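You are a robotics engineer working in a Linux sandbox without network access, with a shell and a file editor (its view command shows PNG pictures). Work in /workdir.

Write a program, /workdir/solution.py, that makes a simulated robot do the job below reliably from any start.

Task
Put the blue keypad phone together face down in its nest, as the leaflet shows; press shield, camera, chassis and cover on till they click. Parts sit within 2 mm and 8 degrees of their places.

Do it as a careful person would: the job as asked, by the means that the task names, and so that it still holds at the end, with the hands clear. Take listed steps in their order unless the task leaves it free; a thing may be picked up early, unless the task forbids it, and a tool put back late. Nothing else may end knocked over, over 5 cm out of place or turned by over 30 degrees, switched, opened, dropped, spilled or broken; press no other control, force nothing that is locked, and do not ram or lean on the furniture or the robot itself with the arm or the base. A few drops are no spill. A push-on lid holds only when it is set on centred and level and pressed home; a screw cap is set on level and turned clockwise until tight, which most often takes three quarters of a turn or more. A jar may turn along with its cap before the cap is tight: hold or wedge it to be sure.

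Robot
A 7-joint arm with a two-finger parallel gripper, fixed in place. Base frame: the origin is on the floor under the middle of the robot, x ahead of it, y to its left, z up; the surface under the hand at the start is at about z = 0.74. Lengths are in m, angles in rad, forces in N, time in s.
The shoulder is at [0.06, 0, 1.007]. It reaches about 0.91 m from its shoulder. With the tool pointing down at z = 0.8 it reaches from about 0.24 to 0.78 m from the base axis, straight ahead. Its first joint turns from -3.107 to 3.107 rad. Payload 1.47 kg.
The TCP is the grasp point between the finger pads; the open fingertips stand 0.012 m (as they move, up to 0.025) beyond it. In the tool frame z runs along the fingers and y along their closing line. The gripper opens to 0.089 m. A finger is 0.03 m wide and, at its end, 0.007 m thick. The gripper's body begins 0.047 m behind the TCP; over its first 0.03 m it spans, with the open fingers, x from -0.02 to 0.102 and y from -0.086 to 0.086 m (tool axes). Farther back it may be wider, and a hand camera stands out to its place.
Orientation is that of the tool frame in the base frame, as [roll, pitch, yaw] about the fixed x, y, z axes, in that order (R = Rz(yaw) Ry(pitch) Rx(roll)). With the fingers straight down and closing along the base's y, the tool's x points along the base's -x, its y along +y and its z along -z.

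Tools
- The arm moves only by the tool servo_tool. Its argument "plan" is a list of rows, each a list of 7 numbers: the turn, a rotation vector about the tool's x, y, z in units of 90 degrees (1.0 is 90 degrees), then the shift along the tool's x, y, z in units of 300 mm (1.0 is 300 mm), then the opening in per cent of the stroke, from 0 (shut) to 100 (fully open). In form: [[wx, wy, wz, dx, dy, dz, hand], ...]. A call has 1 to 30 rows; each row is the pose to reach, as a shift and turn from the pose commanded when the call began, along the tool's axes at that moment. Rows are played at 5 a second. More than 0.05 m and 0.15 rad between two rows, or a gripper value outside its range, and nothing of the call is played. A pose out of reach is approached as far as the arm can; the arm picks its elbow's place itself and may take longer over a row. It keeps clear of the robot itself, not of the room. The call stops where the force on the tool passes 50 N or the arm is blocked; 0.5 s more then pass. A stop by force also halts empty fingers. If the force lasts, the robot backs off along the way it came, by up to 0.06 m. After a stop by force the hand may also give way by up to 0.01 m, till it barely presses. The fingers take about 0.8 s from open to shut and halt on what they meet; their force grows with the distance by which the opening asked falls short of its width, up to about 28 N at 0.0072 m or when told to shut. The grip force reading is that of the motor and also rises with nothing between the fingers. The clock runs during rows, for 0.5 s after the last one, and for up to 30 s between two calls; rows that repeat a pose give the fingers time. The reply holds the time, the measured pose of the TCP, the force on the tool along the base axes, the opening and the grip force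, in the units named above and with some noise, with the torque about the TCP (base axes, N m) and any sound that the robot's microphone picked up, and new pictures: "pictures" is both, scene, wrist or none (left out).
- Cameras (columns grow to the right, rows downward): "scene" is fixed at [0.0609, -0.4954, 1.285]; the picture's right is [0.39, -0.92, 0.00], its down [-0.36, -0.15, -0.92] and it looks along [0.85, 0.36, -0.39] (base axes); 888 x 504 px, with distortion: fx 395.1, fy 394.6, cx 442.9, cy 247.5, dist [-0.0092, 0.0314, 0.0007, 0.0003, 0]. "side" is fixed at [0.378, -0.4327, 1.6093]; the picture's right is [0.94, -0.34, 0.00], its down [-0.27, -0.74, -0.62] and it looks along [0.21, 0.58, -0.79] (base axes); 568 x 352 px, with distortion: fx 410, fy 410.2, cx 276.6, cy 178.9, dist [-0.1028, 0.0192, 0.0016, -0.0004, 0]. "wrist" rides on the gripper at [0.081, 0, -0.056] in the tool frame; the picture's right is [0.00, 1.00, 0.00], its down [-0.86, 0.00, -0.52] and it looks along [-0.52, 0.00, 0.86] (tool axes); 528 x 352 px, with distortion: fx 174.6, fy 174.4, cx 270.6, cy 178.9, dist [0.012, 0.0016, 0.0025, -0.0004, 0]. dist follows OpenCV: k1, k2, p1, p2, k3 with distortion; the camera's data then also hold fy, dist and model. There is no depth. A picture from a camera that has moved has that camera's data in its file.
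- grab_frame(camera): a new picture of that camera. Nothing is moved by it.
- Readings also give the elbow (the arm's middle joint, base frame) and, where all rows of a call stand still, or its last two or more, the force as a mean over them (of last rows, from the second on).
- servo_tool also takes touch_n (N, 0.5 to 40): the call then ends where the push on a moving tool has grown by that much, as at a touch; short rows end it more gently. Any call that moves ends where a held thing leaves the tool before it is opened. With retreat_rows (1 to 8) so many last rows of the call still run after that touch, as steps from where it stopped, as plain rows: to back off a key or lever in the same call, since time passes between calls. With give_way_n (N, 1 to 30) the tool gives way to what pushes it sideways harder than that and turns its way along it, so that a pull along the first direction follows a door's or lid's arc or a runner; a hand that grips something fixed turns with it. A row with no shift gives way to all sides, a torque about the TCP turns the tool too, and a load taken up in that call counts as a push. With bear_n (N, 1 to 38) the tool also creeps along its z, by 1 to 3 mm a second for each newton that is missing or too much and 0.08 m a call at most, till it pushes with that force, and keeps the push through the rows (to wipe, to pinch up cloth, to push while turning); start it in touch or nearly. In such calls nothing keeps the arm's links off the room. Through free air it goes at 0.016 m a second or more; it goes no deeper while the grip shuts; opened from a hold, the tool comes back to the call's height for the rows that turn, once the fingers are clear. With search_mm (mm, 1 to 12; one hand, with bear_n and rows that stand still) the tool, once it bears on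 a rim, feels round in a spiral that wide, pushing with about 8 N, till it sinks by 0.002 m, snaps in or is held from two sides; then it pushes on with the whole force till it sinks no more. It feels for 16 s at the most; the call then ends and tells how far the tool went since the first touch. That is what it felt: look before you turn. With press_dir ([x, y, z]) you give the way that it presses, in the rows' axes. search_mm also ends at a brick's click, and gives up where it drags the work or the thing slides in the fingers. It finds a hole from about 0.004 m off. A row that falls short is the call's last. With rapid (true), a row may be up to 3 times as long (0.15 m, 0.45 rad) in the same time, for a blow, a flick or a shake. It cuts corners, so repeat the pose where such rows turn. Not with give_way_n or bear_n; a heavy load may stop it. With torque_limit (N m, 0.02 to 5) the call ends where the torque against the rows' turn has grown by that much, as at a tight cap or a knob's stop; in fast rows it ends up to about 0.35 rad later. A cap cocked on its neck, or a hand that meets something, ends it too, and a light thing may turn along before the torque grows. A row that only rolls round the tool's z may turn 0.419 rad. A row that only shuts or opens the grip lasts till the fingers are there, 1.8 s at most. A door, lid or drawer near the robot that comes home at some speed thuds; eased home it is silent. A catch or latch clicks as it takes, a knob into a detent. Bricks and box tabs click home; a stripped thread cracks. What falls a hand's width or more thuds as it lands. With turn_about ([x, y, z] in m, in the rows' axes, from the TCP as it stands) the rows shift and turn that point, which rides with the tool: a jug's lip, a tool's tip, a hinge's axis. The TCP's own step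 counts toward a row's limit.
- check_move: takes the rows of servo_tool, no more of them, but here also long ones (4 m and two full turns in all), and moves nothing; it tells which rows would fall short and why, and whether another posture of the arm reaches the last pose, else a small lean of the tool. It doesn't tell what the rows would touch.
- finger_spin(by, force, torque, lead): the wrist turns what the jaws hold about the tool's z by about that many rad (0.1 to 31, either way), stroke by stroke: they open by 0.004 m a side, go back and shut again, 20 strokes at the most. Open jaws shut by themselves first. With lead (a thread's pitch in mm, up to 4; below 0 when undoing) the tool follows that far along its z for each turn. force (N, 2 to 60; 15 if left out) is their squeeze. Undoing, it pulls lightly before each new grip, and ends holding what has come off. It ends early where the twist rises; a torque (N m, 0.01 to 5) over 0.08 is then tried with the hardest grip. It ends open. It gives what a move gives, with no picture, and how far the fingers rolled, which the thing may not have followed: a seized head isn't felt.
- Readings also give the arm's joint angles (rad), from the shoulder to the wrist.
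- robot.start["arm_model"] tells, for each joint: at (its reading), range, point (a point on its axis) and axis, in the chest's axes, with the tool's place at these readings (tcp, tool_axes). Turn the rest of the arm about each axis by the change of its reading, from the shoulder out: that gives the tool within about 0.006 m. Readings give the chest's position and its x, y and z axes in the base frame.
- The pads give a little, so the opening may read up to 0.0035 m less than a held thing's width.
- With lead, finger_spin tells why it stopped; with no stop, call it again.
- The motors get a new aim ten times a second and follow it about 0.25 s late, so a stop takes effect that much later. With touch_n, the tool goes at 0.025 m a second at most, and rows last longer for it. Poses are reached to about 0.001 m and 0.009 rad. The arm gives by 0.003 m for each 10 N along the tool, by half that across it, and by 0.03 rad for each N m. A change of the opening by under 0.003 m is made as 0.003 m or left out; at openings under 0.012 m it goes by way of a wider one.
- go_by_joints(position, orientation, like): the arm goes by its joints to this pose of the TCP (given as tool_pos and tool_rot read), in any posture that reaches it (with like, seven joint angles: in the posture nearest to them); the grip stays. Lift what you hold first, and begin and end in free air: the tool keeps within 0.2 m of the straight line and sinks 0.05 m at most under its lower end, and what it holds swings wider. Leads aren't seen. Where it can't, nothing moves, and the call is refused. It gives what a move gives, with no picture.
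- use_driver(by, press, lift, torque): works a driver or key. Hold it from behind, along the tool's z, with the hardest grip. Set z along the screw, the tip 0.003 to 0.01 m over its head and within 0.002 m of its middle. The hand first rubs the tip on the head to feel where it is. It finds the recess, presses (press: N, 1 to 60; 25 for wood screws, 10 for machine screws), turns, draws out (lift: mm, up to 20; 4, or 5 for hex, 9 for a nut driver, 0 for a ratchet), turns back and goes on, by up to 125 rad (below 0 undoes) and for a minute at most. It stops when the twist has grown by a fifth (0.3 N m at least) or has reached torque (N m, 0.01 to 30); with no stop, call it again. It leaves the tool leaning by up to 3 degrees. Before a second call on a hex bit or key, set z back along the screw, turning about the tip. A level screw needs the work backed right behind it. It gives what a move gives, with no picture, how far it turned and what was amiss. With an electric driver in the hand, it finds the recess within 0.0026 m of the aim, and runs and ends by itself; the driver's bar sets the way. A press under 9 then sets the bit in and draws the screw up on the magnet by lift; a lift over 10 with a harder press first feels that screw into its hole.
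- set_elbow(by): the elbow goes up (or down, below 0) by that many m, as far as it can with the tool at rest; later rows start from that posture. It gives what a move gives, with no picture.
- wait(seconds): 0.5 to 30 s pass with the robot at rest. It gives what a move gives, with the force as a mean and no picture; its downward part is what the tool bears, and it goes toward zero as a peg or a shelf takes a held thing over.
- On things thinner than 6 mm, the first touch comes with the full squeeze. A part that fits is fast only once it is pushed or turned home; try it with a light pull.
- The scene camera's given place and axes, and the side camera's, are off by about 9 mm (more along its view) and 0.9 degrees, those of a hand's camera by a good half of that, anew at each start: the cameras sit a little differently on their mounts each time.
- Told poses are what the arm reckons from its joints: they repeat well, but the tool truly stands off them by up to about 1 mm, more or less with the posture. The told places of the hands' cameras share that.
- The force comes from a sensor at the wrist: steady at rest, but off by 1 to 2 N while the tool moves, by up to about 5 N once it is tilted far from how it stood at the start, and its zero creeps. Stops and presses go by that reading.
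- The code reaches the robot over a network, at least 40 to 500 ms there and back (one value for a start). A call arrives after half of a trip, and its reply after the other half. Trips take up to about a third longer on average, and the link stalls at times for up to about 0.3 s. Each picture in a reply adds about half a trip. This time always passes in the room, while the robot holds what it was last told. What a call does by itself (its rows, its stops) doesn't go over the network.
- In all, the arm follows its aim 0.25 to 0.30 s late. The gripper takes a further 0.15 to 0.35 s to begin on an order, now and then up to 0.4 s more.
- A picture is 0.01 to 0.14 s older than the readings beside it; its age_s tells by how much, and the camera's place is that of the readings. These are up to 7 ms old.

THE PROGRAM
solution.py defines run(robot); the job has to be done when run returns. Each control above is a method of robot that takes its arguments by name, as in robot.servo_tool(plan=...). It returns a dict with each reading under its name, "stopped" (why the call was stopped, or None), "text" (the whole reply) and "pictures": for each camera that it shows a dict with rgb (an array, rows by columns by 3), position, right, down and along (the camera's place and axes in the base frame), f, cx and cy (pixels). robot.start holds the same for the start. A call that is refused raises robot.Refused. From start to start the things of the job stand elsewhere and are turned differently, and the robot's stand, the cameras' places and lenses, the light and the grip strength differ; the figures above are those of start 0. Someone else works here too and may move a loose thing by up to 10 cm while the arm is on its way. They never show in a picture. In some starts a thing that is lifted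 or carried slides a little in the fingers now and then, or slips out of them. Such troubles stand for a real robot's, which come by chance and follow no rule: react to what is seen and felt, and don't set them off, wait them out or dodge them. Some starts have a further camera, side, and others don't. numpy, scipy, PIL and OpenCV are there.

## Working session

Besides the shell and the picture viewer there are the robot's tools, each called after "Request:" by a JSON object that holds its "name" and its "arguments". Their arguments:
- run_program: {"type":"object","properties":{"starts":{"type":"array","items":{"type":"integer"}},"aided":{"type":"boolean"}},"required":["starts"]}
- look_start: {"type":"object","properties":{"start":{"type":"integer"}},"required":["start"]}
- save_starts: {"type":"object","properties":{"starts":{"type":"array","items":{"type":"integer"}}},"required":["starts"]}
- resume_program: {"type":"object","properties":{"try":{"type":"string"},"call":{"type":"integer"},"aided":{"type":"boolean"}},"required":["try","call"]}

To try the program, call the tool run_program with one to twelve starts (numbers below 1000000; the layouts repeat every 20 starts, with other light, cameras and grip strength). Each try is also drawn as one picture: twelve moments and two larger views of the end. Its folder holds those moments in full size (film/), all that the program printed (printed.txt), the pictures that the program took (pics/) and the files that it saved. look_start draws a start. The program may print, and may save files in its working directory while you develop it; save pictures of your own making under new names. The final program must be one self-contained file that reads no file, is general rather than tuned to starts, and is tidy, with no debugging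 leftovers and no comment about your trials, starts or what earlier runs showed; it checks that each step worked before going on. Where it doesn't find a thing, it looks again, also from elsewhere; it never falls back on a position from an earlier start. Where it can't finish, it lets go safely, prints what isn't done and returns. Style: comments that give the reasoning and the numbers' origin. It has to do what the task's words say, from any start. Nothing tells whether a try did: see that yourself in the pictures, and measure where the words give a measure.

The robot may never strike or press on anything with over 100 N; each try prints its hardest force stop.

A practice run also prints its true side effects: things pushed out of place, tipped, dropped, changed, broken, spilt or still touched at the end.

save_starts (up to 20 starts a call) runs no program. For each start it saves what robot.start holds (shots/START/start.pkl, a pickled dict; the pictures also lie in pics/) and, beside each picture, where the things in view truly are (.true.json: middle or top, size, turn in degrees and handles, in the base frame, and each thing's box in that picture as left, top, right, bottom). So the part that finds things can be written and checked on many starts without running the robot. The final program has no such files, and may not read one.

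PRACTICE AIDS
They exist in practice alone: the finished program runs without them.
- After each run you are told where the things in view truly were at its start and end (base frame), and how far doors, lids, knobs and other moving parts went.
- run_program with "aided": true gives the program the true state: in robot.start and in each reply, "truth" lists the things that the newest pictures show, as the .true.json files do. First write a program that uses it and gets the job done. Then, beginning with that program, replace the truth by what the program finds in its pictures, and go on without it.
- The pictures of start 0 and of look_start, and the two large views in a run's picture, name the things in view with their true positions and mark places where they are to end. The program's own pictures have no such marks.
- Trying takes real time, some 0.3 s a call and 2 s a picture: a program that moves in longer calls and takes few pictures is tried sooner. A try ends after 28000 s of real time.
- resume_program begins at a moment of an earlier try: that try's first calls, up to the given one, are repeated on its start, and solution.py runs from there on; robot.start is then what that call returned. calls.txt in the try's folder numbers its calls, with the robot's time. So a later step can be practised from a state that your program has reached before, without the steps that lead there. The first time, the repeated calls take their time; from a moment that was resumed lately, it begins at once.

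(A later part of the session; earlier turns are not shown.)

```bash
cd /workdir && wc -l src/*.py && cat src/g_job.py
```

```text
   50 src/a_head.py
   38 src/b_shapes.py
   89 src/c_parts.py
  243 src/d_vision.py
  197 src/e_arm.py
   95 src/f_parts.py
  554 src/g_job.py
 1266 total

# ---------------------------------------------------------------------------------------------
# The job
# ---------------------------------------------------------------------------------------------

NEST_FLOOR = 754.0      # roughly, 14 mm over the table; it is then felt
REST, ON_MAT, ON_TABLE, ON_PHONE = -1.0, -8.0, -14.0, 6.0       # heights from the nest's floor

# Viewpoints in the nest's frame that take in the rests to its left and right.
STATION = [(-215, 80), (-215, -10), (-215, -100), (215, -100), (215, -10), (215, 80)]

# Looks at the nest: the hand's turn, lean and height, and the point under the camera. The turned
# ones tell the camera's place from the nest's; those from far aside tell its turn.
NEST_VIEWS = [(0, 0.3, 85, 0, 15), (0, 0.3, 70, 120, 10), (0, 0.3, 70, -120, 10),
              (1.4, 0, 55, -15, 0), (-1.4, 0, 55, 15, 0), (0, 0.45, 36, 0, 0), (0, 0, 35, 0, 60)]

Load = namedtuple('Load', 'grip held')          # held: the part's pose in the tool's frame


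class Unfinished(Exception):
    """The job can't be brought to its end."""


class Assembly:
    def __init__(self, robot):
        self.arm = Arm(robot)
        self.nest = pose(z=NEST_FLOOR)
        self.placed = {}        # poses of what sits in the nest
        self.spots = {}         # where each loose part was last seen
        self.seat = None        # where the part in hand is to go
        self.load = None        # what the hand holds
        self.back = 125.0       # how far behind the nest's middle the table is known to be free
        self.levels = [0.0]     # how much higher than drawn the seated parts have felt

    # --- getting about

    def travel(self, T, opening=None, **options):
        """To T, crossing with the fingertips 7 mm over the finished phone, the highest thing here."""
        A, height = self.arm.aim, self.nest[2, 3] + 24
        stops = [raised(P, height) for P in (A, T) if raised(P, height)[2, 3] > P[2, 3] + 1]
        self.arm.go(*(stops if distance(A, T) > 8 else []), T, opening=opening, **options)

    def within_reach(self, T, point, most=0.3):
        """The tool pose T, tipped outward about `point` as far as the arm needs."""
        pivot = pose(*point, yaw_of(self.nest))
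        for tilt in np.arange(0, most + 0.01, 0.03):
            P = pivot @ twist([0, 0, 0, tilt, 0, 0]) @ inv(pivot) @ T
            if reachable(P):
                break
        return P

    def over(self, point, H, height):
        """The tool, turned like H, with its camera straight over `point` and its tips `height` up."""
        T = H.copy()
        T[:2, 3] = point[:2] - (T[:3, :3] @ (self.arm.mount @ self.arm.mount_error)[:3, 3])[:2]
        T[2, 3] = point[2]
        return raised(self.within_reach(raised(T, point[2] + height), point), point[2] + height)

    def roomy(self, T):
        """The camera's housing must clear the side wall, and the leaflet, which leans back by 25
        degrees."""
        housing = box((self.arm.mount[0, 3] + 25,), (-20, 20), (-47,))
        x, y, z = apply(inv(self.nest) @ T, housing).T
        return (y < self.back + 0.47 * (z - ON_TABLE)).all() and (x > -405).all()

    def top_view(self, name, T, grip, opening=None, ahead=0.0):
        """A picture from straight over a part, or over its seat. Taking both alike cancels most of
        what error is left in the camera's place. The lens sees only 14 degrees ahead of straight
        down, so it goes toward a long part's far end. With no grip to go by, it looks outward."""
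        H = T @ grip.tool if grip else hand(bearing(T), 0.3)
        ahead = max(ahead, PARTS[name].size[1] / 2 - 18 if grip else 0) * unit(yaw_of(H))
        level = max(T[2, 3], self.nest[2, 3] + REST)
        self.travel(self.over((*(T[:2, 3] + ahead), level), H, 26), opening)
        return self.arm.look()

    # --- the nest

    def find_nest(self):
        """Looks ahead and to both sides from close by the robot, where there is surely room. The
        nest's top end is the one away from the robot."""
        arm = self.arm
        arm.go_by_joints(pose(400, 60, 1020) @ hand(0.4, 0.75))
        for height in (1020, 1100):
            for heading in (0.4, 1.1, -0.3, 1.8, -1.0):
                arm.go(pose(400, 60, height) @ hand(heading, 0.75), opening=STROKE)
                view = arm.look(margin=6)
                T = self.sight_nest(view, pose(*(SHOULDER[:2] + 500 * unit(heading)), NEST_FLOOR), 500, np.pi)
                if T is not None:
                    turn = 0 if T[:2, 1] @ unit(bearing(T)) > 0 else np.pi
                    self.nest = pose(*T[:2, 3], NEST_FLOOR, yaw_of(T) + turn)
                    # Looking round may have twisted the upper arm; this sets the elbow upright.
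                    arm.go_by_joints(pose(*(SHOULDER[:2] + 520 * unit(bearing(T))), 900) @ hand(bearing(T)))
                    return
        raise Unfinished('the nest is not in sight')

    @staticmethod
    def sight_nest(view, around, radius, turn):
        """The nest scores over 0.55, other things on the bench about 0.3 at most."""
        for T in [P for _, P in search(view, NEST, TABLE, around, radius, turn)] + [around]:
            f = fit([view], NEST, T, TABLE, spread=(20, 20, 20, 1e-4, 1e-4, 0.3), coarse=7)
            log('  nest?', f.score, f.seen, f.pose)
            if f.score * f.seen > 0.48:
                return f.pose
        return None

    def calibrate(self):
        """The hand camera sits up to 20 mm and a degree off its told place. Looks at the nest from
        all sides and a touch on its floor give that error and the nest's pose together."""
        arm, looks = self.arm, []
        for turn, lean, height, x, y in NEST_VIEWS:
            for higher in (0, 30, 60):
                H = self.nest @ hand(Q + turn, lean)
                self.travel(self.over(apply(self.nest, (x, y, 0)), H, height + higher))
                view = arm.look(margin=6)
                T = self.sight_nest(view, self.nest, 40, 0.15)
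                if T is not None:
                    looks.append((view, fit([view], NEST, T, TABLE, spread=FREE, coarse=0)))
                    self.adjust(looks, NEST_FLOOR)
                    break
        if len(looks) < len(NEST_VIEWS) - 1:
            raise Unfinished('the nest is not seen well enough')
        floors = []
        for heading in (Q, 0):
            self.travel(above(self.nest, tip(0) + 8) @ hand(heading), opening=0)
            arm.grip(0)
            floors.append(arm.sound_height(16))
            arm.rise(8)
        if None in floors:
            raise Unfinished('no floor is felt in the nest')
        self.adjust(looks, np.mean(floors))
        log('X', D(np.eye(4), arm.mount_error), 'nest', self.nest, np.array(floors), 'res', np.array([np.linalg.norm(D(v.told @ arm.mount_error @ inv(v.camera) @ f.pose, self.nest)[:3]) for v, f in looks]))

    def adjust(self, looks, floor):
        """The camera's error and the nest's pose that agree best with the looks taken so far."""
        arm_noise = np.diag([0.15, 0.15, 0.15, 1e-3, 1e-3, 1e-3]) ** 2
        terms = [(view.told, inv(view.camera) @ f.pose, np.linalg.cholesky(inv(inv(f.info) + arm_noise)).T)
                 for view, f in looks]
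        scale = np.array([8, 8, 8, 0.015, 0.015, 0.015, 8, 8, 0.015])

        def misses(p):
            T = pose(p[6], p[7], floor, p[8])
            return np.concatenate([W @ untwist(inv(told @ twist(p[:6]) @ sight) @ T) for told, sight, W in terms]
                                  + [(p / scale)[:6]])

        guess = [*untwist(self.arm.mount_error), *self.nest[:2, 3], yaw_of(self.nest)]
        p = least_squares(misses, guess, loss='soft_l1', f_scale=2, x_scale=scale).x
        self.arm.mount_error = twist(p[:6])
        self.nest = pose(p[6], p[7], floor, p[8])

    # --- finding parts

    def look_round(self, points, height):
        """Pictures from over the given points of the nest's frame."""
        views = []
        for x, y in points:
            self.travel(self.over(apply(self.nest, (x, y, 0)), self.nest @ hand(Q, 0.3), height), STROKE)
            views.append(self.arm.look())
        return views

    def scene(self, name, T):
        """The ground's colour at T, and the other things there."""
        if distance(T, self.nest) > 100:
            return MAT if T[2, 3] > self.nest[2, 3] + ON_MAT - 1.5 else TABLE, []
        return TABLE, [(NEST, self.nest)] + [(seated(n), P) for n, P in self.placed.items() if n != name]

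    def matches(self, name, view, around, radius, turn, ground=MAT):
        """Poses of the part near `around`, each with its likeness: the mean of the search's score,
        which weighs hue, and the fit's, which weighs shape. From close by, true parts reach 0.6
        and look-alikes 0.5 at most."""
        solids, found = DRAWINGS[name], []
        for score, T in search(view, solids, ground, around, radius, min(turn, TURN_SEEN.get(name, turn))):
            if score > 0.25:
                f = fit([view], solids, T, *self.scene(name, T), spread_for(name, FLAT))
                found.append(((score + f.score * f.seen) / 2, name, f.pose))
        return found

    def scan(self, name, views, level, yaw, turn):
        """Matches anywhere in the pictures. Only what lies on the phone can be in the nest."""
        ground, found = {ON_TABLE: TABLE, ON_PHONE: GREEN}.get(level, MAT), []
        for view in views:
            around = pose(*view.camera[:2, 3], self.nest[2, 3] + level, yaw)
            found += self.matches(name, view, around, 1.2 * (view.camera[2, 3] - around[2, 3]), turn, ground)
        return [m for m in found if covers(NEST, self.nest, m[2]) == (level == ON_PHONE)]

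    def survey(self, height):
        """Finds the loose parts on their rests. The likeliest match claims its place first, so a
        detail of one part is not taken for another. Gives the pictures."""
        views, spots = self.look_round(STATION, height), {}
        found = [m for name in PARTS if name not in self.placed for m in
                 self.scan(name, views, REST, yaw_of(self.nest) + (Q if name == 'cover' else 0), 0.5)]
        for likeness, name, T in sorted(found, key=lambda m: -m[0]):
            if likeness > 0.48 and name not in spots and is_free(name, T, spots):
                spots[name] = T
                log('  spot', name, likeness, apply(inv(self.nest), T[:3, 3])[:2], T, truth(name), 'next', max([0] + [m[0] for m in found if m[1] == name and distance(m[2], T) > 10]))
        # The round motor is taken to lie like its neighbour.
        if 'motor' in spots:
            spots['motor'][:3, :3] = spots.get('torch', self.nest)[:3, :3]
        self.spots.update(spots)
        # The leaflet stands at least 70 mm behind the last row of parts.
        self.back = max([self.back] + [(inv(self.nest) @ T)[1, 3] + 70 for T in spots.values()])
        return views

    def strays(self, name, views):
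        """The three likeliest places of a part that has left its rest, turned any way."""
        others = {n: T for n, T in self.spots.items() if n not in self.placed}
        found = [m for level in (REST, ON_MAT, ON_TABLE, ON_PHONE)
                 for m in self.scan(name, views, level, yaw_of(self.spots[name]), np.pi)]
        places = []
        for likeness, _, T in sorted(found, key=lambda m: -m[0]):
            if likeness > 0.4 and is_free(name, T, others) and all(distance(T, P) > 8 for P in places):
                places.append(T)
                log('  stray', name, likeness, apply(inv(self.nest), T[:3, 3]), T, truth(name))
        return places[:3]

    def guesses(self, name):
        """Where to look for a part: where it was, round that, and then all over the station."""
        yield self.spots[name]
        x, y = np.clip((inv(self.nest) @ self.spots[name])[:2, 3], (-300, -300), (400, self.back - 50))
        yield from self.strays(name, self.look_round([(x, y + 20)], 60))
        for height in (42, 110):
            views = self.survey(height) + self.look_round([(0, 80), (0, -100)], height)
            yield self.spots[name]
            yield from self.strays(name, views)

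    def locate(self, name):
        """The part's pose, and a picture from over it."""
        for T in self.guesses(name):
            x, y = (inv(self.nest) @ T)[:2, 3]
            if not (-370 < x < 430 and -270 < y < self.back - 40):
                continue
            view = self.top_view(name, T, self.plan_grip(name, T), min(STROKE, PARTS[name].size[0] + 14))
            found = self.matches(name, view, T, 12, 0.3, self.scene(name, T)[0])
            likeness, _, T = max(found, key=lambda m: m[0], default=(0, name, T))
            log('==', name, likeness, T, truth(name))
            show(f'{name}_a', [view], [(DRAWINGS[name], T)])
            if likeness > 0.52:
                self.spots[name] = T
                return T, view
        raise Unfinished(f'the {name} is not in sight')

    def seat_view(self, name, grip):
        """Over the phone's bare lower end the picture would hold too little to go by, so it is
        taken no farther down than 20 mm from the middle. A hand that leans far would hide the phone."""
        if np.linalg.norm(tilt_of(grip.tool)) > 0.3:
            grip = grip_on(name, 0.3, 0)
        return self.top_view(name, self.seat, grip, STROKE if is_long(name) else 60, -20 - PARTS[name].seat[1])

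    def follow(self, name, view, extra=()):
        """Follows the phone, which shifts in its nest, and then sets the seat by its carrier alone.
        That last fit has less to go by, so it is held close and not kept."""
        carrier = PARTS[name].carrier
        if carrier == 'nest':
            return
        shell, whole = self.placed['shell'], []
        for n, P in self.placed.items():
            M = inv(shell) @ P
            whole += [s._replace(outlines=[o @ M[:2, :2].T + M[:2, 3] for o in s.outlines],
                                 z0=s.z0 + M[2, 3], z1=s.z1 + M[2, 3]) for s in seated(n)]
        f = fit([view], whole, shell, TABLE, [(NEST, self.nest), *extra], (1, 1, 1e-3, 1e-4, 1e-4, 0.01), 1.5)
        log('  whole', f.score, f.seen, D(shell, f.pose)[[0, 1, 5]], 'in nest', D(self.nest, f.pose)[[0, 1, 5]])
        if f.score < 0.25:
            return
        self.placed = {n: f.pose @ inv(shell) @ P for n, P in self.placed.items()}
        T = self.placed[carrier]
        ground, others = self.scene(carrier, T)
        f = fit([view], seated(carrier), T, ground, [*others, *extra], (0.3, 0.3, 1e-3, 1e-4, 1e-4, 0.003), 0)
        log('  carrier', f.score, f.seen, D(T, f.pose)[[0, 1, 5]])
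        self.seat = f.pose @ pose(*PARTS[name].seat)

    # --- picking and placing

    def hand_at_seat(self, name, held):
        """A hand that is turned sideways gains no reach by leaning. It may tip, part and all, by
        up to 12 degrees: 2 mm across these small parts."""
        return self.within_reach(self.seat @ inv(held), self.seat[:3, 3], 0.21 if PARTS[name].turn else 0)

    def plan_grip(self, name, T, skews=(0.0,)):
        """The most upright grip that the arm reaches both at T and at the seat. It stays near the
        middle, since the rails under a long part stick out from 33 mm on."""
        options = [(0, PARTS[name].shift), (0, -10)] + [(lean, 0) for lean in np.arange(0.15, 0.8, 0.1)]
        for _, lean, shift, skew in sorted((lean + abs(shift) / 150 + abs(skew), lean, shift, skew)
                                           for lean, shift in options for skew in skews):
            grip = grip_on(name, lean, shift, skew)
            if all(reachable(P) and self.roomy(P) for P in (T @ grip.tool, self.hand_at_seat(name, inv(grip.tool)))):
                log('grip', name, lean, shift, skew)
                return grip
        return None

    def close_on(self, name, T, grip, top):
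        """Brings the open fingers round the part, and gives its pose. A second look from half way,
        before their shadow falls on it, gives its height if it is off its rest."""
        arm, part, solids = self.arm, PARTS[name], DRAWINGS[name]
        halfway = raised(T @ grip.tool, self.nest[2, 3] + 25)
        halfway[:2, 3] = (halfway[:2, 3] + arm.aim[:2, 3]) / 2
        self.travel(halfway, min(STROKE, grip.width + 12))
        slant = arm.look()
        f = fit([top, slant], solids, T, *self.scene(name, T), spread_for(name, LEVEL), 4)
        score = compare(slant, solids, f.pose, *self.scene(name, T), 0.7)[2]
        log('  located', f.score, score, D(T, f.pose), truth(name))
        show(f'{name}_b', [slant], [(solids, f.pose)])
        if score < 0.1:
            raise Hitch(f'the {name} is not where it was')
        if score > 0.4 and abs(f.pose[2, 3] - T[2, 3]) > 3:
            T = self.spots[name] = f.pose
        goal = T @ grip.tool
        if covers(NEST, self.nest, T) and 'board' in self.placed:
            # Lower down, the fingers would take hold of a fence and lift the board.
            goal = above(goal, max(0, self.nest[2, 3] + 7.1 - toe_height(goal, grip.width)))
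        self.travel(above(goal, 9), step=15)
        if arm.feel(9, force=3, step=2.3):
            # Off its rest the fingers meet the ground, and grip what stands over that.
            goal = above(goal, max(0, arm.tool[2, 3] - goal[2, 3] + 0.3))
            log('  !! ground', toe_height(goal, grip.width) - T[2, 3])
            if toe_height(goal, grip.width) > T[2, 3] + part.size[2] - 0.5:
                raise Hitch(f'the fingers do not get round the {name}')
        arm.land(goal, 0.45, 5)
        return T

    def swing(self, name, T, top):
        """A long part that lies across the arm's way is out of reach for a square grip. Fingers that
        close on it askew turn it on its rails till it is square to them, and so within reach."""
        arm = self.arm
        off = wrap(bearing(T) - yaw_of(T) - Q, np.pi)
        grip = self.plan_grip(name, T, np.sign(off) * np.arange(0.3, 0.65, 0.1))
        if grip is None or not is_long(name):
            raise Unfinished(f'the {name} is out of reach')
        T = self.close_on(name, T, grip, top)
        arm.grip(PARTS[name].size[0] - SQUEEZE)
        log('  skew grip', np.degrees(off), arm.opening, arm.reply['grip_force'], arm.force)
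        arm.grip(min(STROKE, grip.width + 12))
        arm.go(above(arm.aim, 20), step=5)
        turned = T @ pose(yaw=wrap(heading_of(grip.tool) - Q))
        for _, P in search(arm.look(), DRAWINGS[name], MAT, turned, 30, 0.6, 1):
            self.spots[name] = P
        log('  swung', turned, self.spots[name], truth(name))

    def pick(self, name, T, grip, top):
        arm = self.arm
        T = self.close_on(name, T, grip, top)
        arm.grip(grip.width - SQUEEZE)
        log('  gripped', arm.opening, arm.reply['grip_force'], arm.force, arm.miss(T @ grip.tool, 50))
        if not arm.holds() or arm.opening > grip.width + 2:
            raise Hitch(f'the {name} is not gripped as it should be')
        # The pads centre the part and square it; along them it stays where it lay.
        view = arm.look(grip.width, 0.5)
        x, _, z, _, pitch, _ = untwist(inv(T @ grip.tool) @ view.tool)
        self.load = Load(grip, inv(grip.tool @ twist([x, 0, z, 0, pitch, 0])))
        log('  in grip', truth(name), view.tool @ self.load.held)
        show(f'{name}_c', [view], [(DRAWINGS[name], view.tool @ self.load.held)])
        arm.go(above(arm.aim, 10), step=3)

    def place(self, name):
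        """The fingers reach below the part, so it is let go with their tips 1 mm over the phone, and
        slides down between them."""
        arm, part, (grip, held) = self.arm, PARTS[name], self.load
        goal, seat = self.hand_at_seat(name, held), self.seat[2, 3]
        foot = apply(goal @ held, corners_of(DRAWINGS[name][:1]) * (1, 1, 0))[:, 2].min()
        hover = above(goal, 1.0 + seat + max(part.rim - foot, part.deck - toe_height(goal, grip.width)))
        self.travel(above(hover, 4), step=20)
        arm.land(hover, 0.2, max(part.size) / 2)
        log('  hover', arm.miss(goal, max(part.size) / 2), arm.force)
        if not arm.holds():
            raise Hitch(f'the {name} slipped out')
        if name in ('chassis', 'cover'):
            # A fall would make the loose parts hop. Here the fingers can pass beside the phone.
            arm.feel(hover[2, 3] - goal[2, 3])
            log('  set down', arm.miss(goal, 60), arm.force, arm.reply['stopped'] is not None)
        log('  before release', arm.tool @ held, arm.opening, arm.reply['grip_force'])
        # Fingers that leave at speed fling a light part, so they first only come clear of it.
        arm.grip(grip.width + 1.5)
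        self.load, self.spots[name] = None, self.seat
        arm.grip(grip.width + 5)
        arm.go(above(arm.aim, 8), step=3)

    # --- seating

    def inspect(self, name, grip):
        """Where the part lies, measured against its carrier in one picture."""
        solids = seated(name)
        view = self.seat_view(name, grip)
        T = above(self.seat, PROUD if name in PUSH_FITS else 0)
        ground, others = self.scene(name, T)
        f = fit([view], solids, T, ground, others, spread_for(name, FLAT), 1.5)
        if f.score < 0.6:
            near = [fit([view], solids, P, ground, others, spread_for(name, FLAT), 1.5) for _, P in
                    search(view, DRAWINGS[name], GREEN, T, 10, min(0.3, TURN_SEEN.get(name, 1)), 2)]
            f = max([f, *near], key=lambda f: f.score)
        show(f'{name}_f', [view], [(solids, f.pose)])
        log('  !! low score' if f.score < 0.4 else '  score', f.score, D(T, f.pose))
        if f.score < 0.3:
            raise Hitch(f'the {name} is not seen in its seat')
        if not is_long(name):
            self.follow(name, view, [(solids, f.pose)])
        log('  RESULT', f.score, D(self.seat, f.pose)[[0, 1, 5]], misfit(name, self.seat, f.pose), truth(name))
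        self.spots[name] = above(f.pose, self.seat[2, 3] - f.pose[2, 3])
        return self.spots[name]

    def pat(self, name, point):
        """Sets the shut fingers on a point of the part; gives how much higher it stands than drawn.
        Fingers that have to tip for reach are set down by their lower edge."""
        arm = self.arm
        heading, half = (Q, FINGER) if name == 'camera' else (0, 7)
        P = point @ pose(z=tip(0)) @ hand(heading)
        if not reachable(P):
            P = self.within_reach(point @ pose(0, half - 2, tip(0)) @ hand(heading), point[:3, 3])
        self.travel(above(P, 9), 0)
        arm.grip(0)
        arm.land(above(P, 4), 0.5, 1)
        height = arm.sound_height(8)
        if height is None:
            raise Hitch(f'the {name} is not felt in its seat')
        log('  PAT', height - point[2, 3], np.median(self.levels), arm.force)
        return height - point[2, 3]

    def rub(self, name, T):
        """Draws a part that rides on its fence toward its seat under the fingers. The fence stops
        it, so the fingers go 1 mm farther, which the arm's play takes up."""
        arm = self.arm
        shift, turn = self.seat[:3, 3] - T[:3, 3], wrap(yaw_of(self.seat) - yaw_of(T))
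        shift *= 1 + 1 / max(np.linalg.norm(shift), 0.3)
        log('  !! rub', shift, np.degrees(turn))
        arm.play([pose(*(t * shift)) @ T @ pose(yaw=t * turn) @ inv(T) @ arm.aim
                  for t in (*np.linspace(0, 1, 8), 1, 1)], bear_n=3)

    def press(self, name):
        """Presses harder step by step till the click. The arm gives outward under load and would
        drag the part, so each step also eases off the sideways force."""
        arm = self.arm
        heard, z, last = arm.clicks, arm.tool[2, 3], 3
        for force in (8, 13, 18, 23, 28, 33, 38):
            side = 0.15 * arm.force[:2] - 0.07 * (force - last) * unit(bearing(arm.aim))
            arm.play([pose(*(side * k / 3)) @ arm.aim for k in (1, 2, 3, 3)],
                     bear_n=force, press_dir=(-arm.aim[2, :3]).tolist())
            last = force
            log('  press', force, arm.tool[2, 3] - z, arm.force)
            if arm.clicks > heard:
                break
        log('  CLICK', arm.clicks > heard)

    def settle(self, name, grip, clicks):
        """Looks and feels that the part is in its seat, and clicks it home if it is a push fit. A
        fence leaves a part 0.8 mm of play and holds it 1.3 mm up if it rides on it."""
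        arm = self.arm
        for attempt in range(8):
            T = self.inspect(name, grip)
            off = misfit(name, self.seat, T)
            if off > (RUBBED if attempt < 4 else NEAR):
                raise Hitch(f'the {name} lies beside its seat')
            proud = PROUD if name in PUSH_FITS and arm.clicks == clicks else 0
            height = max(self.pat(name, T @ pose(*point)) for point in PARTS[name].pats) - proud
            if height < np.median(self.levels) - 2:
                raise Hitch(f'the {name} is not felt in its seat')
            # A part that a rub does not move and that lies low is in, and only seen amiss. The
            # ends of a long push fit are seen only to 2 mm or so, but its click tells the truth.
            allowed = 1.3 + min(attempt, 3) * (0.6 if is_long(name) else 0.3)
            if proud and is_long(name) and attempt % 2 == 0:
                allowed = 3.0
            home = height < np.median(self.levels) + 0.8 and off < allowed
            if not home:
                self.rub(name, T)
            elif proud:
                self.press(name)
            arm.rise(8)
            if home and (name not in PUSH_FITS or arm.clicks > clicks):
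                self.placed[name] = T
                self.levels.append(height)
                return
        raise Unfinished(f'the {name} does not go home')

    # --- the steps in order

    def back_off(self, name):
        """After a hitch: up and a little back, and on with the part if it is still in the hand."""
        arm = self.arm
        if self.load and not arm.holds():
            T = arm.tool @ self.load.held
            self.load, self.spots[name] = None, pose(*T[:2, 3], self.nest[2, 3] + REST, yaw_of(T))
        if not self.load and arm.holds():
            arm.grip(min(STROKE, arm.opening + 8))
        self.retreat(25)

    def retreat(self, by):
        arm = self.arm
        arm.rise(20)
        arm.play(arm.line(arm.aim, pose(*(-by * unit(bearing(arm.aim))), by) @ arm.aim, 20))

    def seat_of(self, name):
        return self.placed.get(PARTS[name].carrier, self.nest) @ pose(*PARTS[name].seat)

    def recheck(self, name):
        """Looks that fitting its neighbours has not knocked a part out of its seat."""
        self.seat = self.seat_of(name)
        del self.placed[name]
        log('## recheck', name)
        with suppress(Hitch):
            T = self.inspect(name, grip_on(name, 0, 0))
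            if misfit(name, self.seat, T) < 1.6:
                self.placed[name] = T
                return
        log('  !! recheck failed', name)
        self.install(name)

    def install(self, name):
        self.seat, clicks = self.seat_of(name), self.arm.clicks
        for attempt in range(8):
            try:
                if self.load is None:
                    grip = self.plan_grip(name, self.spots[name]) or grip_on(name, 0, 0)
                    if name != 'shell' and distance(self.spots[name], self.nest) > 100:
                        self.follow(name, self.seat_view(name, grip))
                    T, top = self.locate(name)
                    if misfit(name, self.seat, T) > (NEAR if attempt else RUBBED):
                        grip = self.plan_grip(name, T)
                        if grip is None:
                            self.swing(name, T, top)
                            continue
                        self.pick(name, T, grip, top)
                if self.load:
                    grip = self.load.grip
                    self.place(name)
                return self.settle(name, grip, clicks)
            except Hitch as why:
                print(f'{name}: {why}; trying again')
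                log('  !! Hitch', why, truth(name))
                self.back_off(name)
        raise Unfinished(f'the {name} would not go into its seat')

    def run(self):
        self.find_nest()
        self.calibrate()
        self.spots = dict.fromkeys(PARTS, self.nest @ pose(0, -150, REST))
        self.survey(42)
        for name in PARTS:
            for hidden in HIDES.get(name, ()):
                self.recheck(hidden)
            self.install(name)

    def withdraw(self):
        """Lets go just over what lies under the hand, and goes up and back toward the robot."""
        arm = self.arm
        arm.aim = arm.tool
        if arm.holds():
            arm.feel(45, step=3)
            arm.grip(min(STROKE, arm.opening + 8))
        self.retreat(80)


def run(robot):
    job = Assembly(robot)
    try:
        job.run()
    except (Unfinished, Hitch, robot.Refused) as why:
        print(f'Not done: {why}. Still to be fitted:', ', '.join(n for n in PARTS if n not in job.placed))
    job.withdraw()
```

```bash
cd /workdir && cat src/f_parts.py && cat src/e_arm.py
```

```text
# ---------------------------------------------------------------------------------------------
# The parts in the leaflet's order, and how to hold them
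# ---------------------------------------------------------------------------------------------

Q = np.pi / 2

# size: width, length and height.      seat: its place in its carrier's frame, clicked home.
# turn, shift: the hand's heading off the part's y, and its offset that way, which keep the fingers
#     off what already sits round the seat.
# rim, deck: how high over the seat its fence stands, and what lies under the fingers there.
# pats: where shut fingers meet this part and no other.
Part = namedtuple('Part', 'size carrier seat turn shift rim deck pats')
PARTS = {
    'shell':      Part((54, 120, 5.8), 'nest', (0, 0, 0), 0, 0, 3.6, 0, [(0, 25, 1.2)]),
    'menu pad':   Part((42, 15, 4), 'shell', (0, -5.5, 0), 0, 0, 1.2, 5.8, [(0, 0, 3.9)]),
    'number pad': Part((42, 39, 4), 'shell', (0, -33, 0), 0, 0, 1.2, 5.8, [(0, 0, 3.9)]),
    'earpiece':   Part((16, 7, 3), 'shell', (0, 51.3, 1.2), 0, -10, 1.5, 1.5, [(0, -2.5, 2.7)]),
    'screen':     Part((41, 41, 3), 'shell', (0, 25, 1.2), 0, 0, 1.5, 4.6, [(0, 0, 2.7)]),
    'board':      Part((48, 114, 1), 'shell', (0, 0, 4.2), 0, 0, 1.6, 1.6, [(0, 47.3, 2.3), (0, -27, 1)]),
    'camera':     Part((9, 9, 5), 'board', (0, 47.3, 1), 0, -8, 1.4, 1.4, [(0, 0, 4.2)]),
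    'shield':     Part((30, 16, 3), 'board', (0, 27.2, 1), 0, 0, 1.4, 1.4, [(0, 0, 3)]),
    'motor':      Part((10, 10, 4), 'board', (-15.1, 47.3, 1), -Q, -7, 1.4, 3, [(-10, 0, 3.4)]),
    'torch':      Part((10, 8, 5), 'board', (15.1, 47.3, 1), Q, -7, 1.4, 3, [(10, 0, 4.2)]),
    'SIM':        Part((25, 15, 1), 'board', (0, -9, 1), 0, 0, 1.5, 1.5, [(0, 0, 1.3)]),
    'speaker':    Part((22, 15, 4), 'board', (0, -46.3, 1), 0, 0, 1.4, 1.4, [(0, 0, 4.1)]),
    'chassis':    Part((54, 120, 7.5), 'shell', (0, 0, 3.6), 0, 0, 2.2, -0.8, [(0, 4, 4.5)]),
    'battery':    Part((34, 50, 5), 'chassis', (0, -9.2, 4.9), 0, 0, 2.7, 2.7, [(0, 0, 5.2)]),
    'cover':      Part((54, 120, 6), 'chassis', (0, 0, 5.4), 0, 0, 2.1, 0.5, [(0, 0, 6)]),
}
PUSH_FITS = ('camera', 'shield', 'chassis', 'cover')
# The loose parts that a long one hides, but for the last one set in, which no later step disturbs.
HIDES = {'board': ('menu pad', 'number pad', 'earpiece'), 'chassis': ('motor', 'torch', 'SIM')}
PROUD = 1.1             # a push fit stands this much higher till it has clicked
DEPTH = 4.0             # the fingertips reach this far under a part, as its pedestal is 7 mm tall; a
                        # shallow grip would let it out at the least slide
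RUBBED = 8.0            # a part this near its seat is rubbed in; one farther off is picked up anew
NEAR = 2.5              # nearer than this, picking it up anew would gain nothing
SQUEEZE = 3.5           # asking for this much under a part's width grips it with about 18 N

# Parts that look the same after a share of a turn are taken to have turned as little as may be.
TURN_SEEN = {'motor': 0, 'camera': Q / 2, 'earpiece': Q, 'shield': Q, 'torch': Q, 'speaker': Q}

Grip = namedtuple('Grip', 'tool width')         # the tool's pose in the part's frame; the opening


def is_long(name):
    return PARTS[name].size[1] > 100


def grip_on(name, lean, shift, skew=0.0):
    """A grip across the part. A leaning finger dips only its near corner, the toe; that goes 5 mm
    short of the point to be held."""
    part = PARTS[name]
    toe, across = 5.0 if lean else FINGER, part.size[1 if part.turn else 0]
    face = 2.8 if 'pad' in name else 0      # a key pad is widest over its keys
    held = pose(*(shift * unit(Q + part.turn)), face + toe * np.sin(lean) - DEPTH)
    return Grip(held @ hand(Q + part.turn + skew, lean) @ pose(FINGER - toe, 0, -tip(across)),
                across / np.cos(skew) + 2 * toe * abs(np.tan(skew)))


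def seated(name):
    """The drawing of a part with the dark gap that rings it in its seat."""
    if name in ('shell', 'chassis', 'cover'):
        return DRAWINGS[name]
    w, h, _ = PARTS[name].size
    gap = rect(w + 1.6, h + 1.6, r=5 if name in ('motor', 'board') else 0)
    return [flat(gap, 0.1, (30, 30, 30)), *DRAWINGS[name]]


def spread_for(name, spread):
    """The motor is round: pictures tell nothing of its turn."""
    return spread[:5] + (1e-4,) if name == 'motor' else spread


def distance(A, B):
    return np.linalg.norm(A[:2, 3] - B[:2, 3])


def covers(solids, P, T):
    """Whether the middle of T lies within the outline of a drawing at P."""
    return bool((np.abs((inv(P) @ T)[:2, 3]) < solids[0].outlines[0].max(0) + 2).all())


def is_free(name, T, spots):
    """Whether the part could lie at T, with the others at their spots."""
    return not any(covers(DRAWINGS[n], P, T) or covers(DRAWINGS[name], T, P)
                   for n, P in spots.items() if n != name)


def misfit(name, A, B):
    """How far a corner of the part is carried, along x or y, from the pose A to the pose B."""
    w, h, _ = PARTS[name].size
    corners = box((-w / 2, w / 2), (-h / 2, h / 2), (0,))
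    return np.abs(apply(inv(A) @ B, corners) - corners)[:, :2].max()

# ---------------------------------------------------------------------------------------------
# The arm
# ---------------------------------------------------------------------------------------------

SHOULDER = np.array([60.0, 0.0, 1007.0])
STROKE = 88.8       # mm between the open fingers
FINGER = 15.0       # half of a finger's width


def hand(heading, lean=0.0):
    """The tool pointing down with its camera toward `heading`; a lean tips the fingers that way."""
    return pose(yaw=heading) @ twist([0, 0, 0, 0, -lean, 0]) @ np.diag([1.0, -1, -1, 1])


def tip(opening):
    """How far the fingertips stand beyond the TCP: they swing on links of 55 mm."""
    return np.sqrt(55 ** 2 - (opening / 2 - 9) ** 2) - 29.85


def above(T, height):
    return pose(z=height) @ T


def box(x, y, z):
    return [(a, b, c) for a in x for b in y for c in z]


def toe_height(T, opening):
    """The height of the lowest corner of the fingertips, which are 7 mm thick."""
    side = opening / 2 + 7
    return apply(T, box((-FINGER, FINGER), (-side, side), (tip(opening),)))[:, 2].min()


def raised(T, height):
    """The tool pose T, lifted if need be to have the fingertips at `height` whatever the opening."""
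    return above(T, max(0, height - toe_height(T, 18)))


def bearing(T):
    return np.arctan2(T[1, 3] - SHOULDER[1], T[0, 3] - SHOULDER[0])


def tilt_of(T):
    """The level rotation vector that takes straight down into the tool's z."""
    return np.cross([0, 0, -1], T[:3, 2]) / np.sinc(np.arccos(min(-T[2, 2], 1)) / np.pi)


def heading_of(T):
    return yaw_of(twist([0, 0, 0, *-tilt_of(T)]) @ T)


def wrist_turn(T):
    """About the last joint's angle: the camera's heading, counted from straight outward."""
    return wrap(heading_of(T) - bearing(T))


def reachable(T):
    """The wrist sits 267 mm behind the TCP and 76 mm off its axis, at most 647 mm from the shoulder;
    7 mm of that are kept in hand. The last joint stops at 3.05 rad."""
    x, y, z = apply(inv(T), SHOULDER)
    return np.hypot(np.hypot(x, y) - 76, z + 267) < 640 and abs(wrist_turn(T)) < 2.8


class Hitch(Exception):
    """A step went wrong, and may be tried again."""


class Arm:
    """Moves in base coordinates. Rows count from the pose last commanded, which is kept in `aim`."""

    def __init__(self, robot):
        self.robot = robot
        self.clicks = 0
        self.read(robot.start)
        self.aim, self.asked = self.tool, self.opening
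        self.mount = None               # the hand camera's told pose in the tool frame
        self.mount_error = np.eye(4)    # its true pose in the told one

    def read(self, reply):
        self.reply = reply
        self.tool = pose(*(1000 * np.array(reply['tool_pos'], float)))
        self.tool[:3, :3] = Rotation.from_euler('xyz', reply['tool_rot']).as_matrix()
        self.opening = 1000 * reply['opening']
        self.force = np.array(reply['contact_force'], float)
        # A push fit that comes out again pops.
        text = reply.get('text', '')
        self.clicks += text.count('snap') + text.count('click') - text.count('pop')

    def play(self, poses, **options):
        """Runs through poses, five a second; tells whether nothing stopped it."""
        for first in range(0, len(poses), 30):
            chunk = poses[first:first + 30]
            steps = [untwist(inv(self.aim) @ T) for T in chunk]
            percent = float(np.clip(100 * self.asked / STROKE, 0, 100))
            plan = [[*(s[3:] / (np.pi / 2)).tolist(), *(s[:3] / 300).tolist(), percent] for s in steps]
            self.read(self.robot.servo_tool(plan=plan, **options))
            if self.reply['stopped'] or 'out of reach' in self.reply['text']:
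                self.aim = self.tool
                return False
            self.aim = chunk[-1]
        return True

    @staticmethod
    def line(A, B, step):
        """Poses from A to B, `step` mm apart at most and eased at both ends. The hand turns by way
        of straight outward, since the last joint can't pass the opposite heading."""
        turn = wrist_turn(B) - wrist_turn(A) + wrap(bearing(B) - bearing(A))
        start = np.r_[A[:3, 3], tilt_of(A)]
        change = np.r_[B[:3, 3], tilt_of(B)] - start
        rows = max(np.linalg.norm(change[:3]) / step, (abs(turn) + np.linalg.norm(change[3:])) / 0.13)
        count = int(np.ceil(rows)) + 2 if rows > 1 else 1
        speeds = [min(k + 1, count - k, 3) for k in range(count)]
        return [twist(start + t * change) @ hand(heading_of(A) + t * turn)
                for t in np.cumsum(speeds) / np.sum(speeds)]

    def go(self, *stops, step=25.0, opening=None, **options):
        """Goes through the given poses in straight lines and comes to rest."""
        if opening is not None:
            self.asked = opening
        poses = [self.aim]
        for T in stops:
            poses += self.line(poses[-1], T, step)
        if not self.play(poses[1:] + poses[-1:], **options):
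            raise Hitch(self.reply['stopped'] or 'out of reach')

    def go_by_joints(self, T):
        """To T with the elbow up and the last joint near the middle of its range."""
        rpy = Rotation.from_matrix(T[:3, :3]).as_euler('xyz')
        self.read(self.robot.go_by_joints(position=(T[:3, 3] / 1000).tolist(), orientation=rpy.tolist(),
                                          like=[float(bearing(T)), 0.1, 0, 1.8, 0, 1.4, 0]))
        self.aim = self.tool

    def rise(self, height):
        """Straight up from a touch. Under load the pose commanded lies beyond the one read, by
        0.35 mm a newton, so the aim is taken anew in free air."""
        self.aim = self.tool
        poses = self.line(self.aim, above(self.aim, height + 0.35 * max(self.force[2], 0)), 3)
        self.play(poses + poses[-1:])
        self.aim = self.tool

    def grip(self, opening):
        self.asked = opening
        self.play([self.aim] * 5)

    def holds(self):
        """Empty fingers get to within 0.7 mm of the opening asked."""
        return self.opening > self.asked + 1.8

    def miss(self, T, lever):
        """How far off T the fingertips are: along x, y and z, and by the turn at `lever` mm."""
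        point = (0, 0, tip(self.opening))
        shift = apply(self.tool, point) - apply(T, point)
        return np.r_[shift, lever * untwist(self.tool @ inv(T))[5]]

    def land(self, T, within, lever, tries=24):
        """Comes to rest about `within` mm from T. The joints move in steps worth 0.5 to 1 mm, which
        leaves a scatter of 0.3 mm, so the hand hops anew till its reading is good."""
        for k in range(tries):
            miss = np.abs(self.miss(T, lever))
            if max(*(miss[:2] + 0.5 * miss[3]), miss[2] / 2) < within * (1 + k / 16):
                return True
            self.aim = self.aim @ twist(0.6 * untwist(inv(self.aim) @ self.tool))
            if not self.play([above(T, 3), above(T, 3), above(T, 1), T, T]):
                return False
        return False

    def feel(self, depth, force=2.0, step=1.0):
        """Sinks by `depth` mm at most, till the push has grown by `force`; tells whether it has."""
        count = int(np.ceil(depth / step))
        return not self.play([above(self.aim, -depth * (k + 1) / count) for k in range(count)],
                             touch_n=force)

    def sound_height(self, depth):
        """The height of what the fingertips meet within `depth` mm, or None. A stop may leave them
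        a joint's step clear of it, so they go down again, by 1 mm or about 2.5 N."""
        if not self.feel(depth):
            return None
        self.play([above(self.aim, -1)] * 2)
        return toe_height(self.tool, self.opening)

    def look(self, width=0.0, margin=1.0):
        """A picture from the hand, less what its fingers hide when they hold a thing of `width`."""
        view = View(self.robot.grab_frame(camera='wrist')['pictures']['wrist'])
        if self.mount is None:
            self.mount = inv(self.tool) @ view.told
        view.tool = view.told @ inv(self.mount)
        view.camera = view.told @ self.mount_error
        y, z, m = max(self.opening, width) / 2, tip(self.opening), margin
        for side in (1, -1):
            pad = box((-FINGER - m, FINGER + m), (side * (y - m), side * (y + 7 + m)), (z - 45, z + m))
            rib = box((-8 - m, 8 + m), (side * (y + 6), side * (y + 14 + m)), (z - 45, z - 9 + m))
            link = box((-18 - m, 18 + m), (side * (y + 4 - m), side * (y + 20 + m)), (z - 45, z - 38 + m))
            for body in (pad, rib, link + box((-18, 18), (side * 6, side * 88), (-60, -50))):
                view.hide(view.tool, body)
        view.hide(view.tool, box((-22, 22 + m), (-50, 50), (-70, -45 + m)))
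        return view
```

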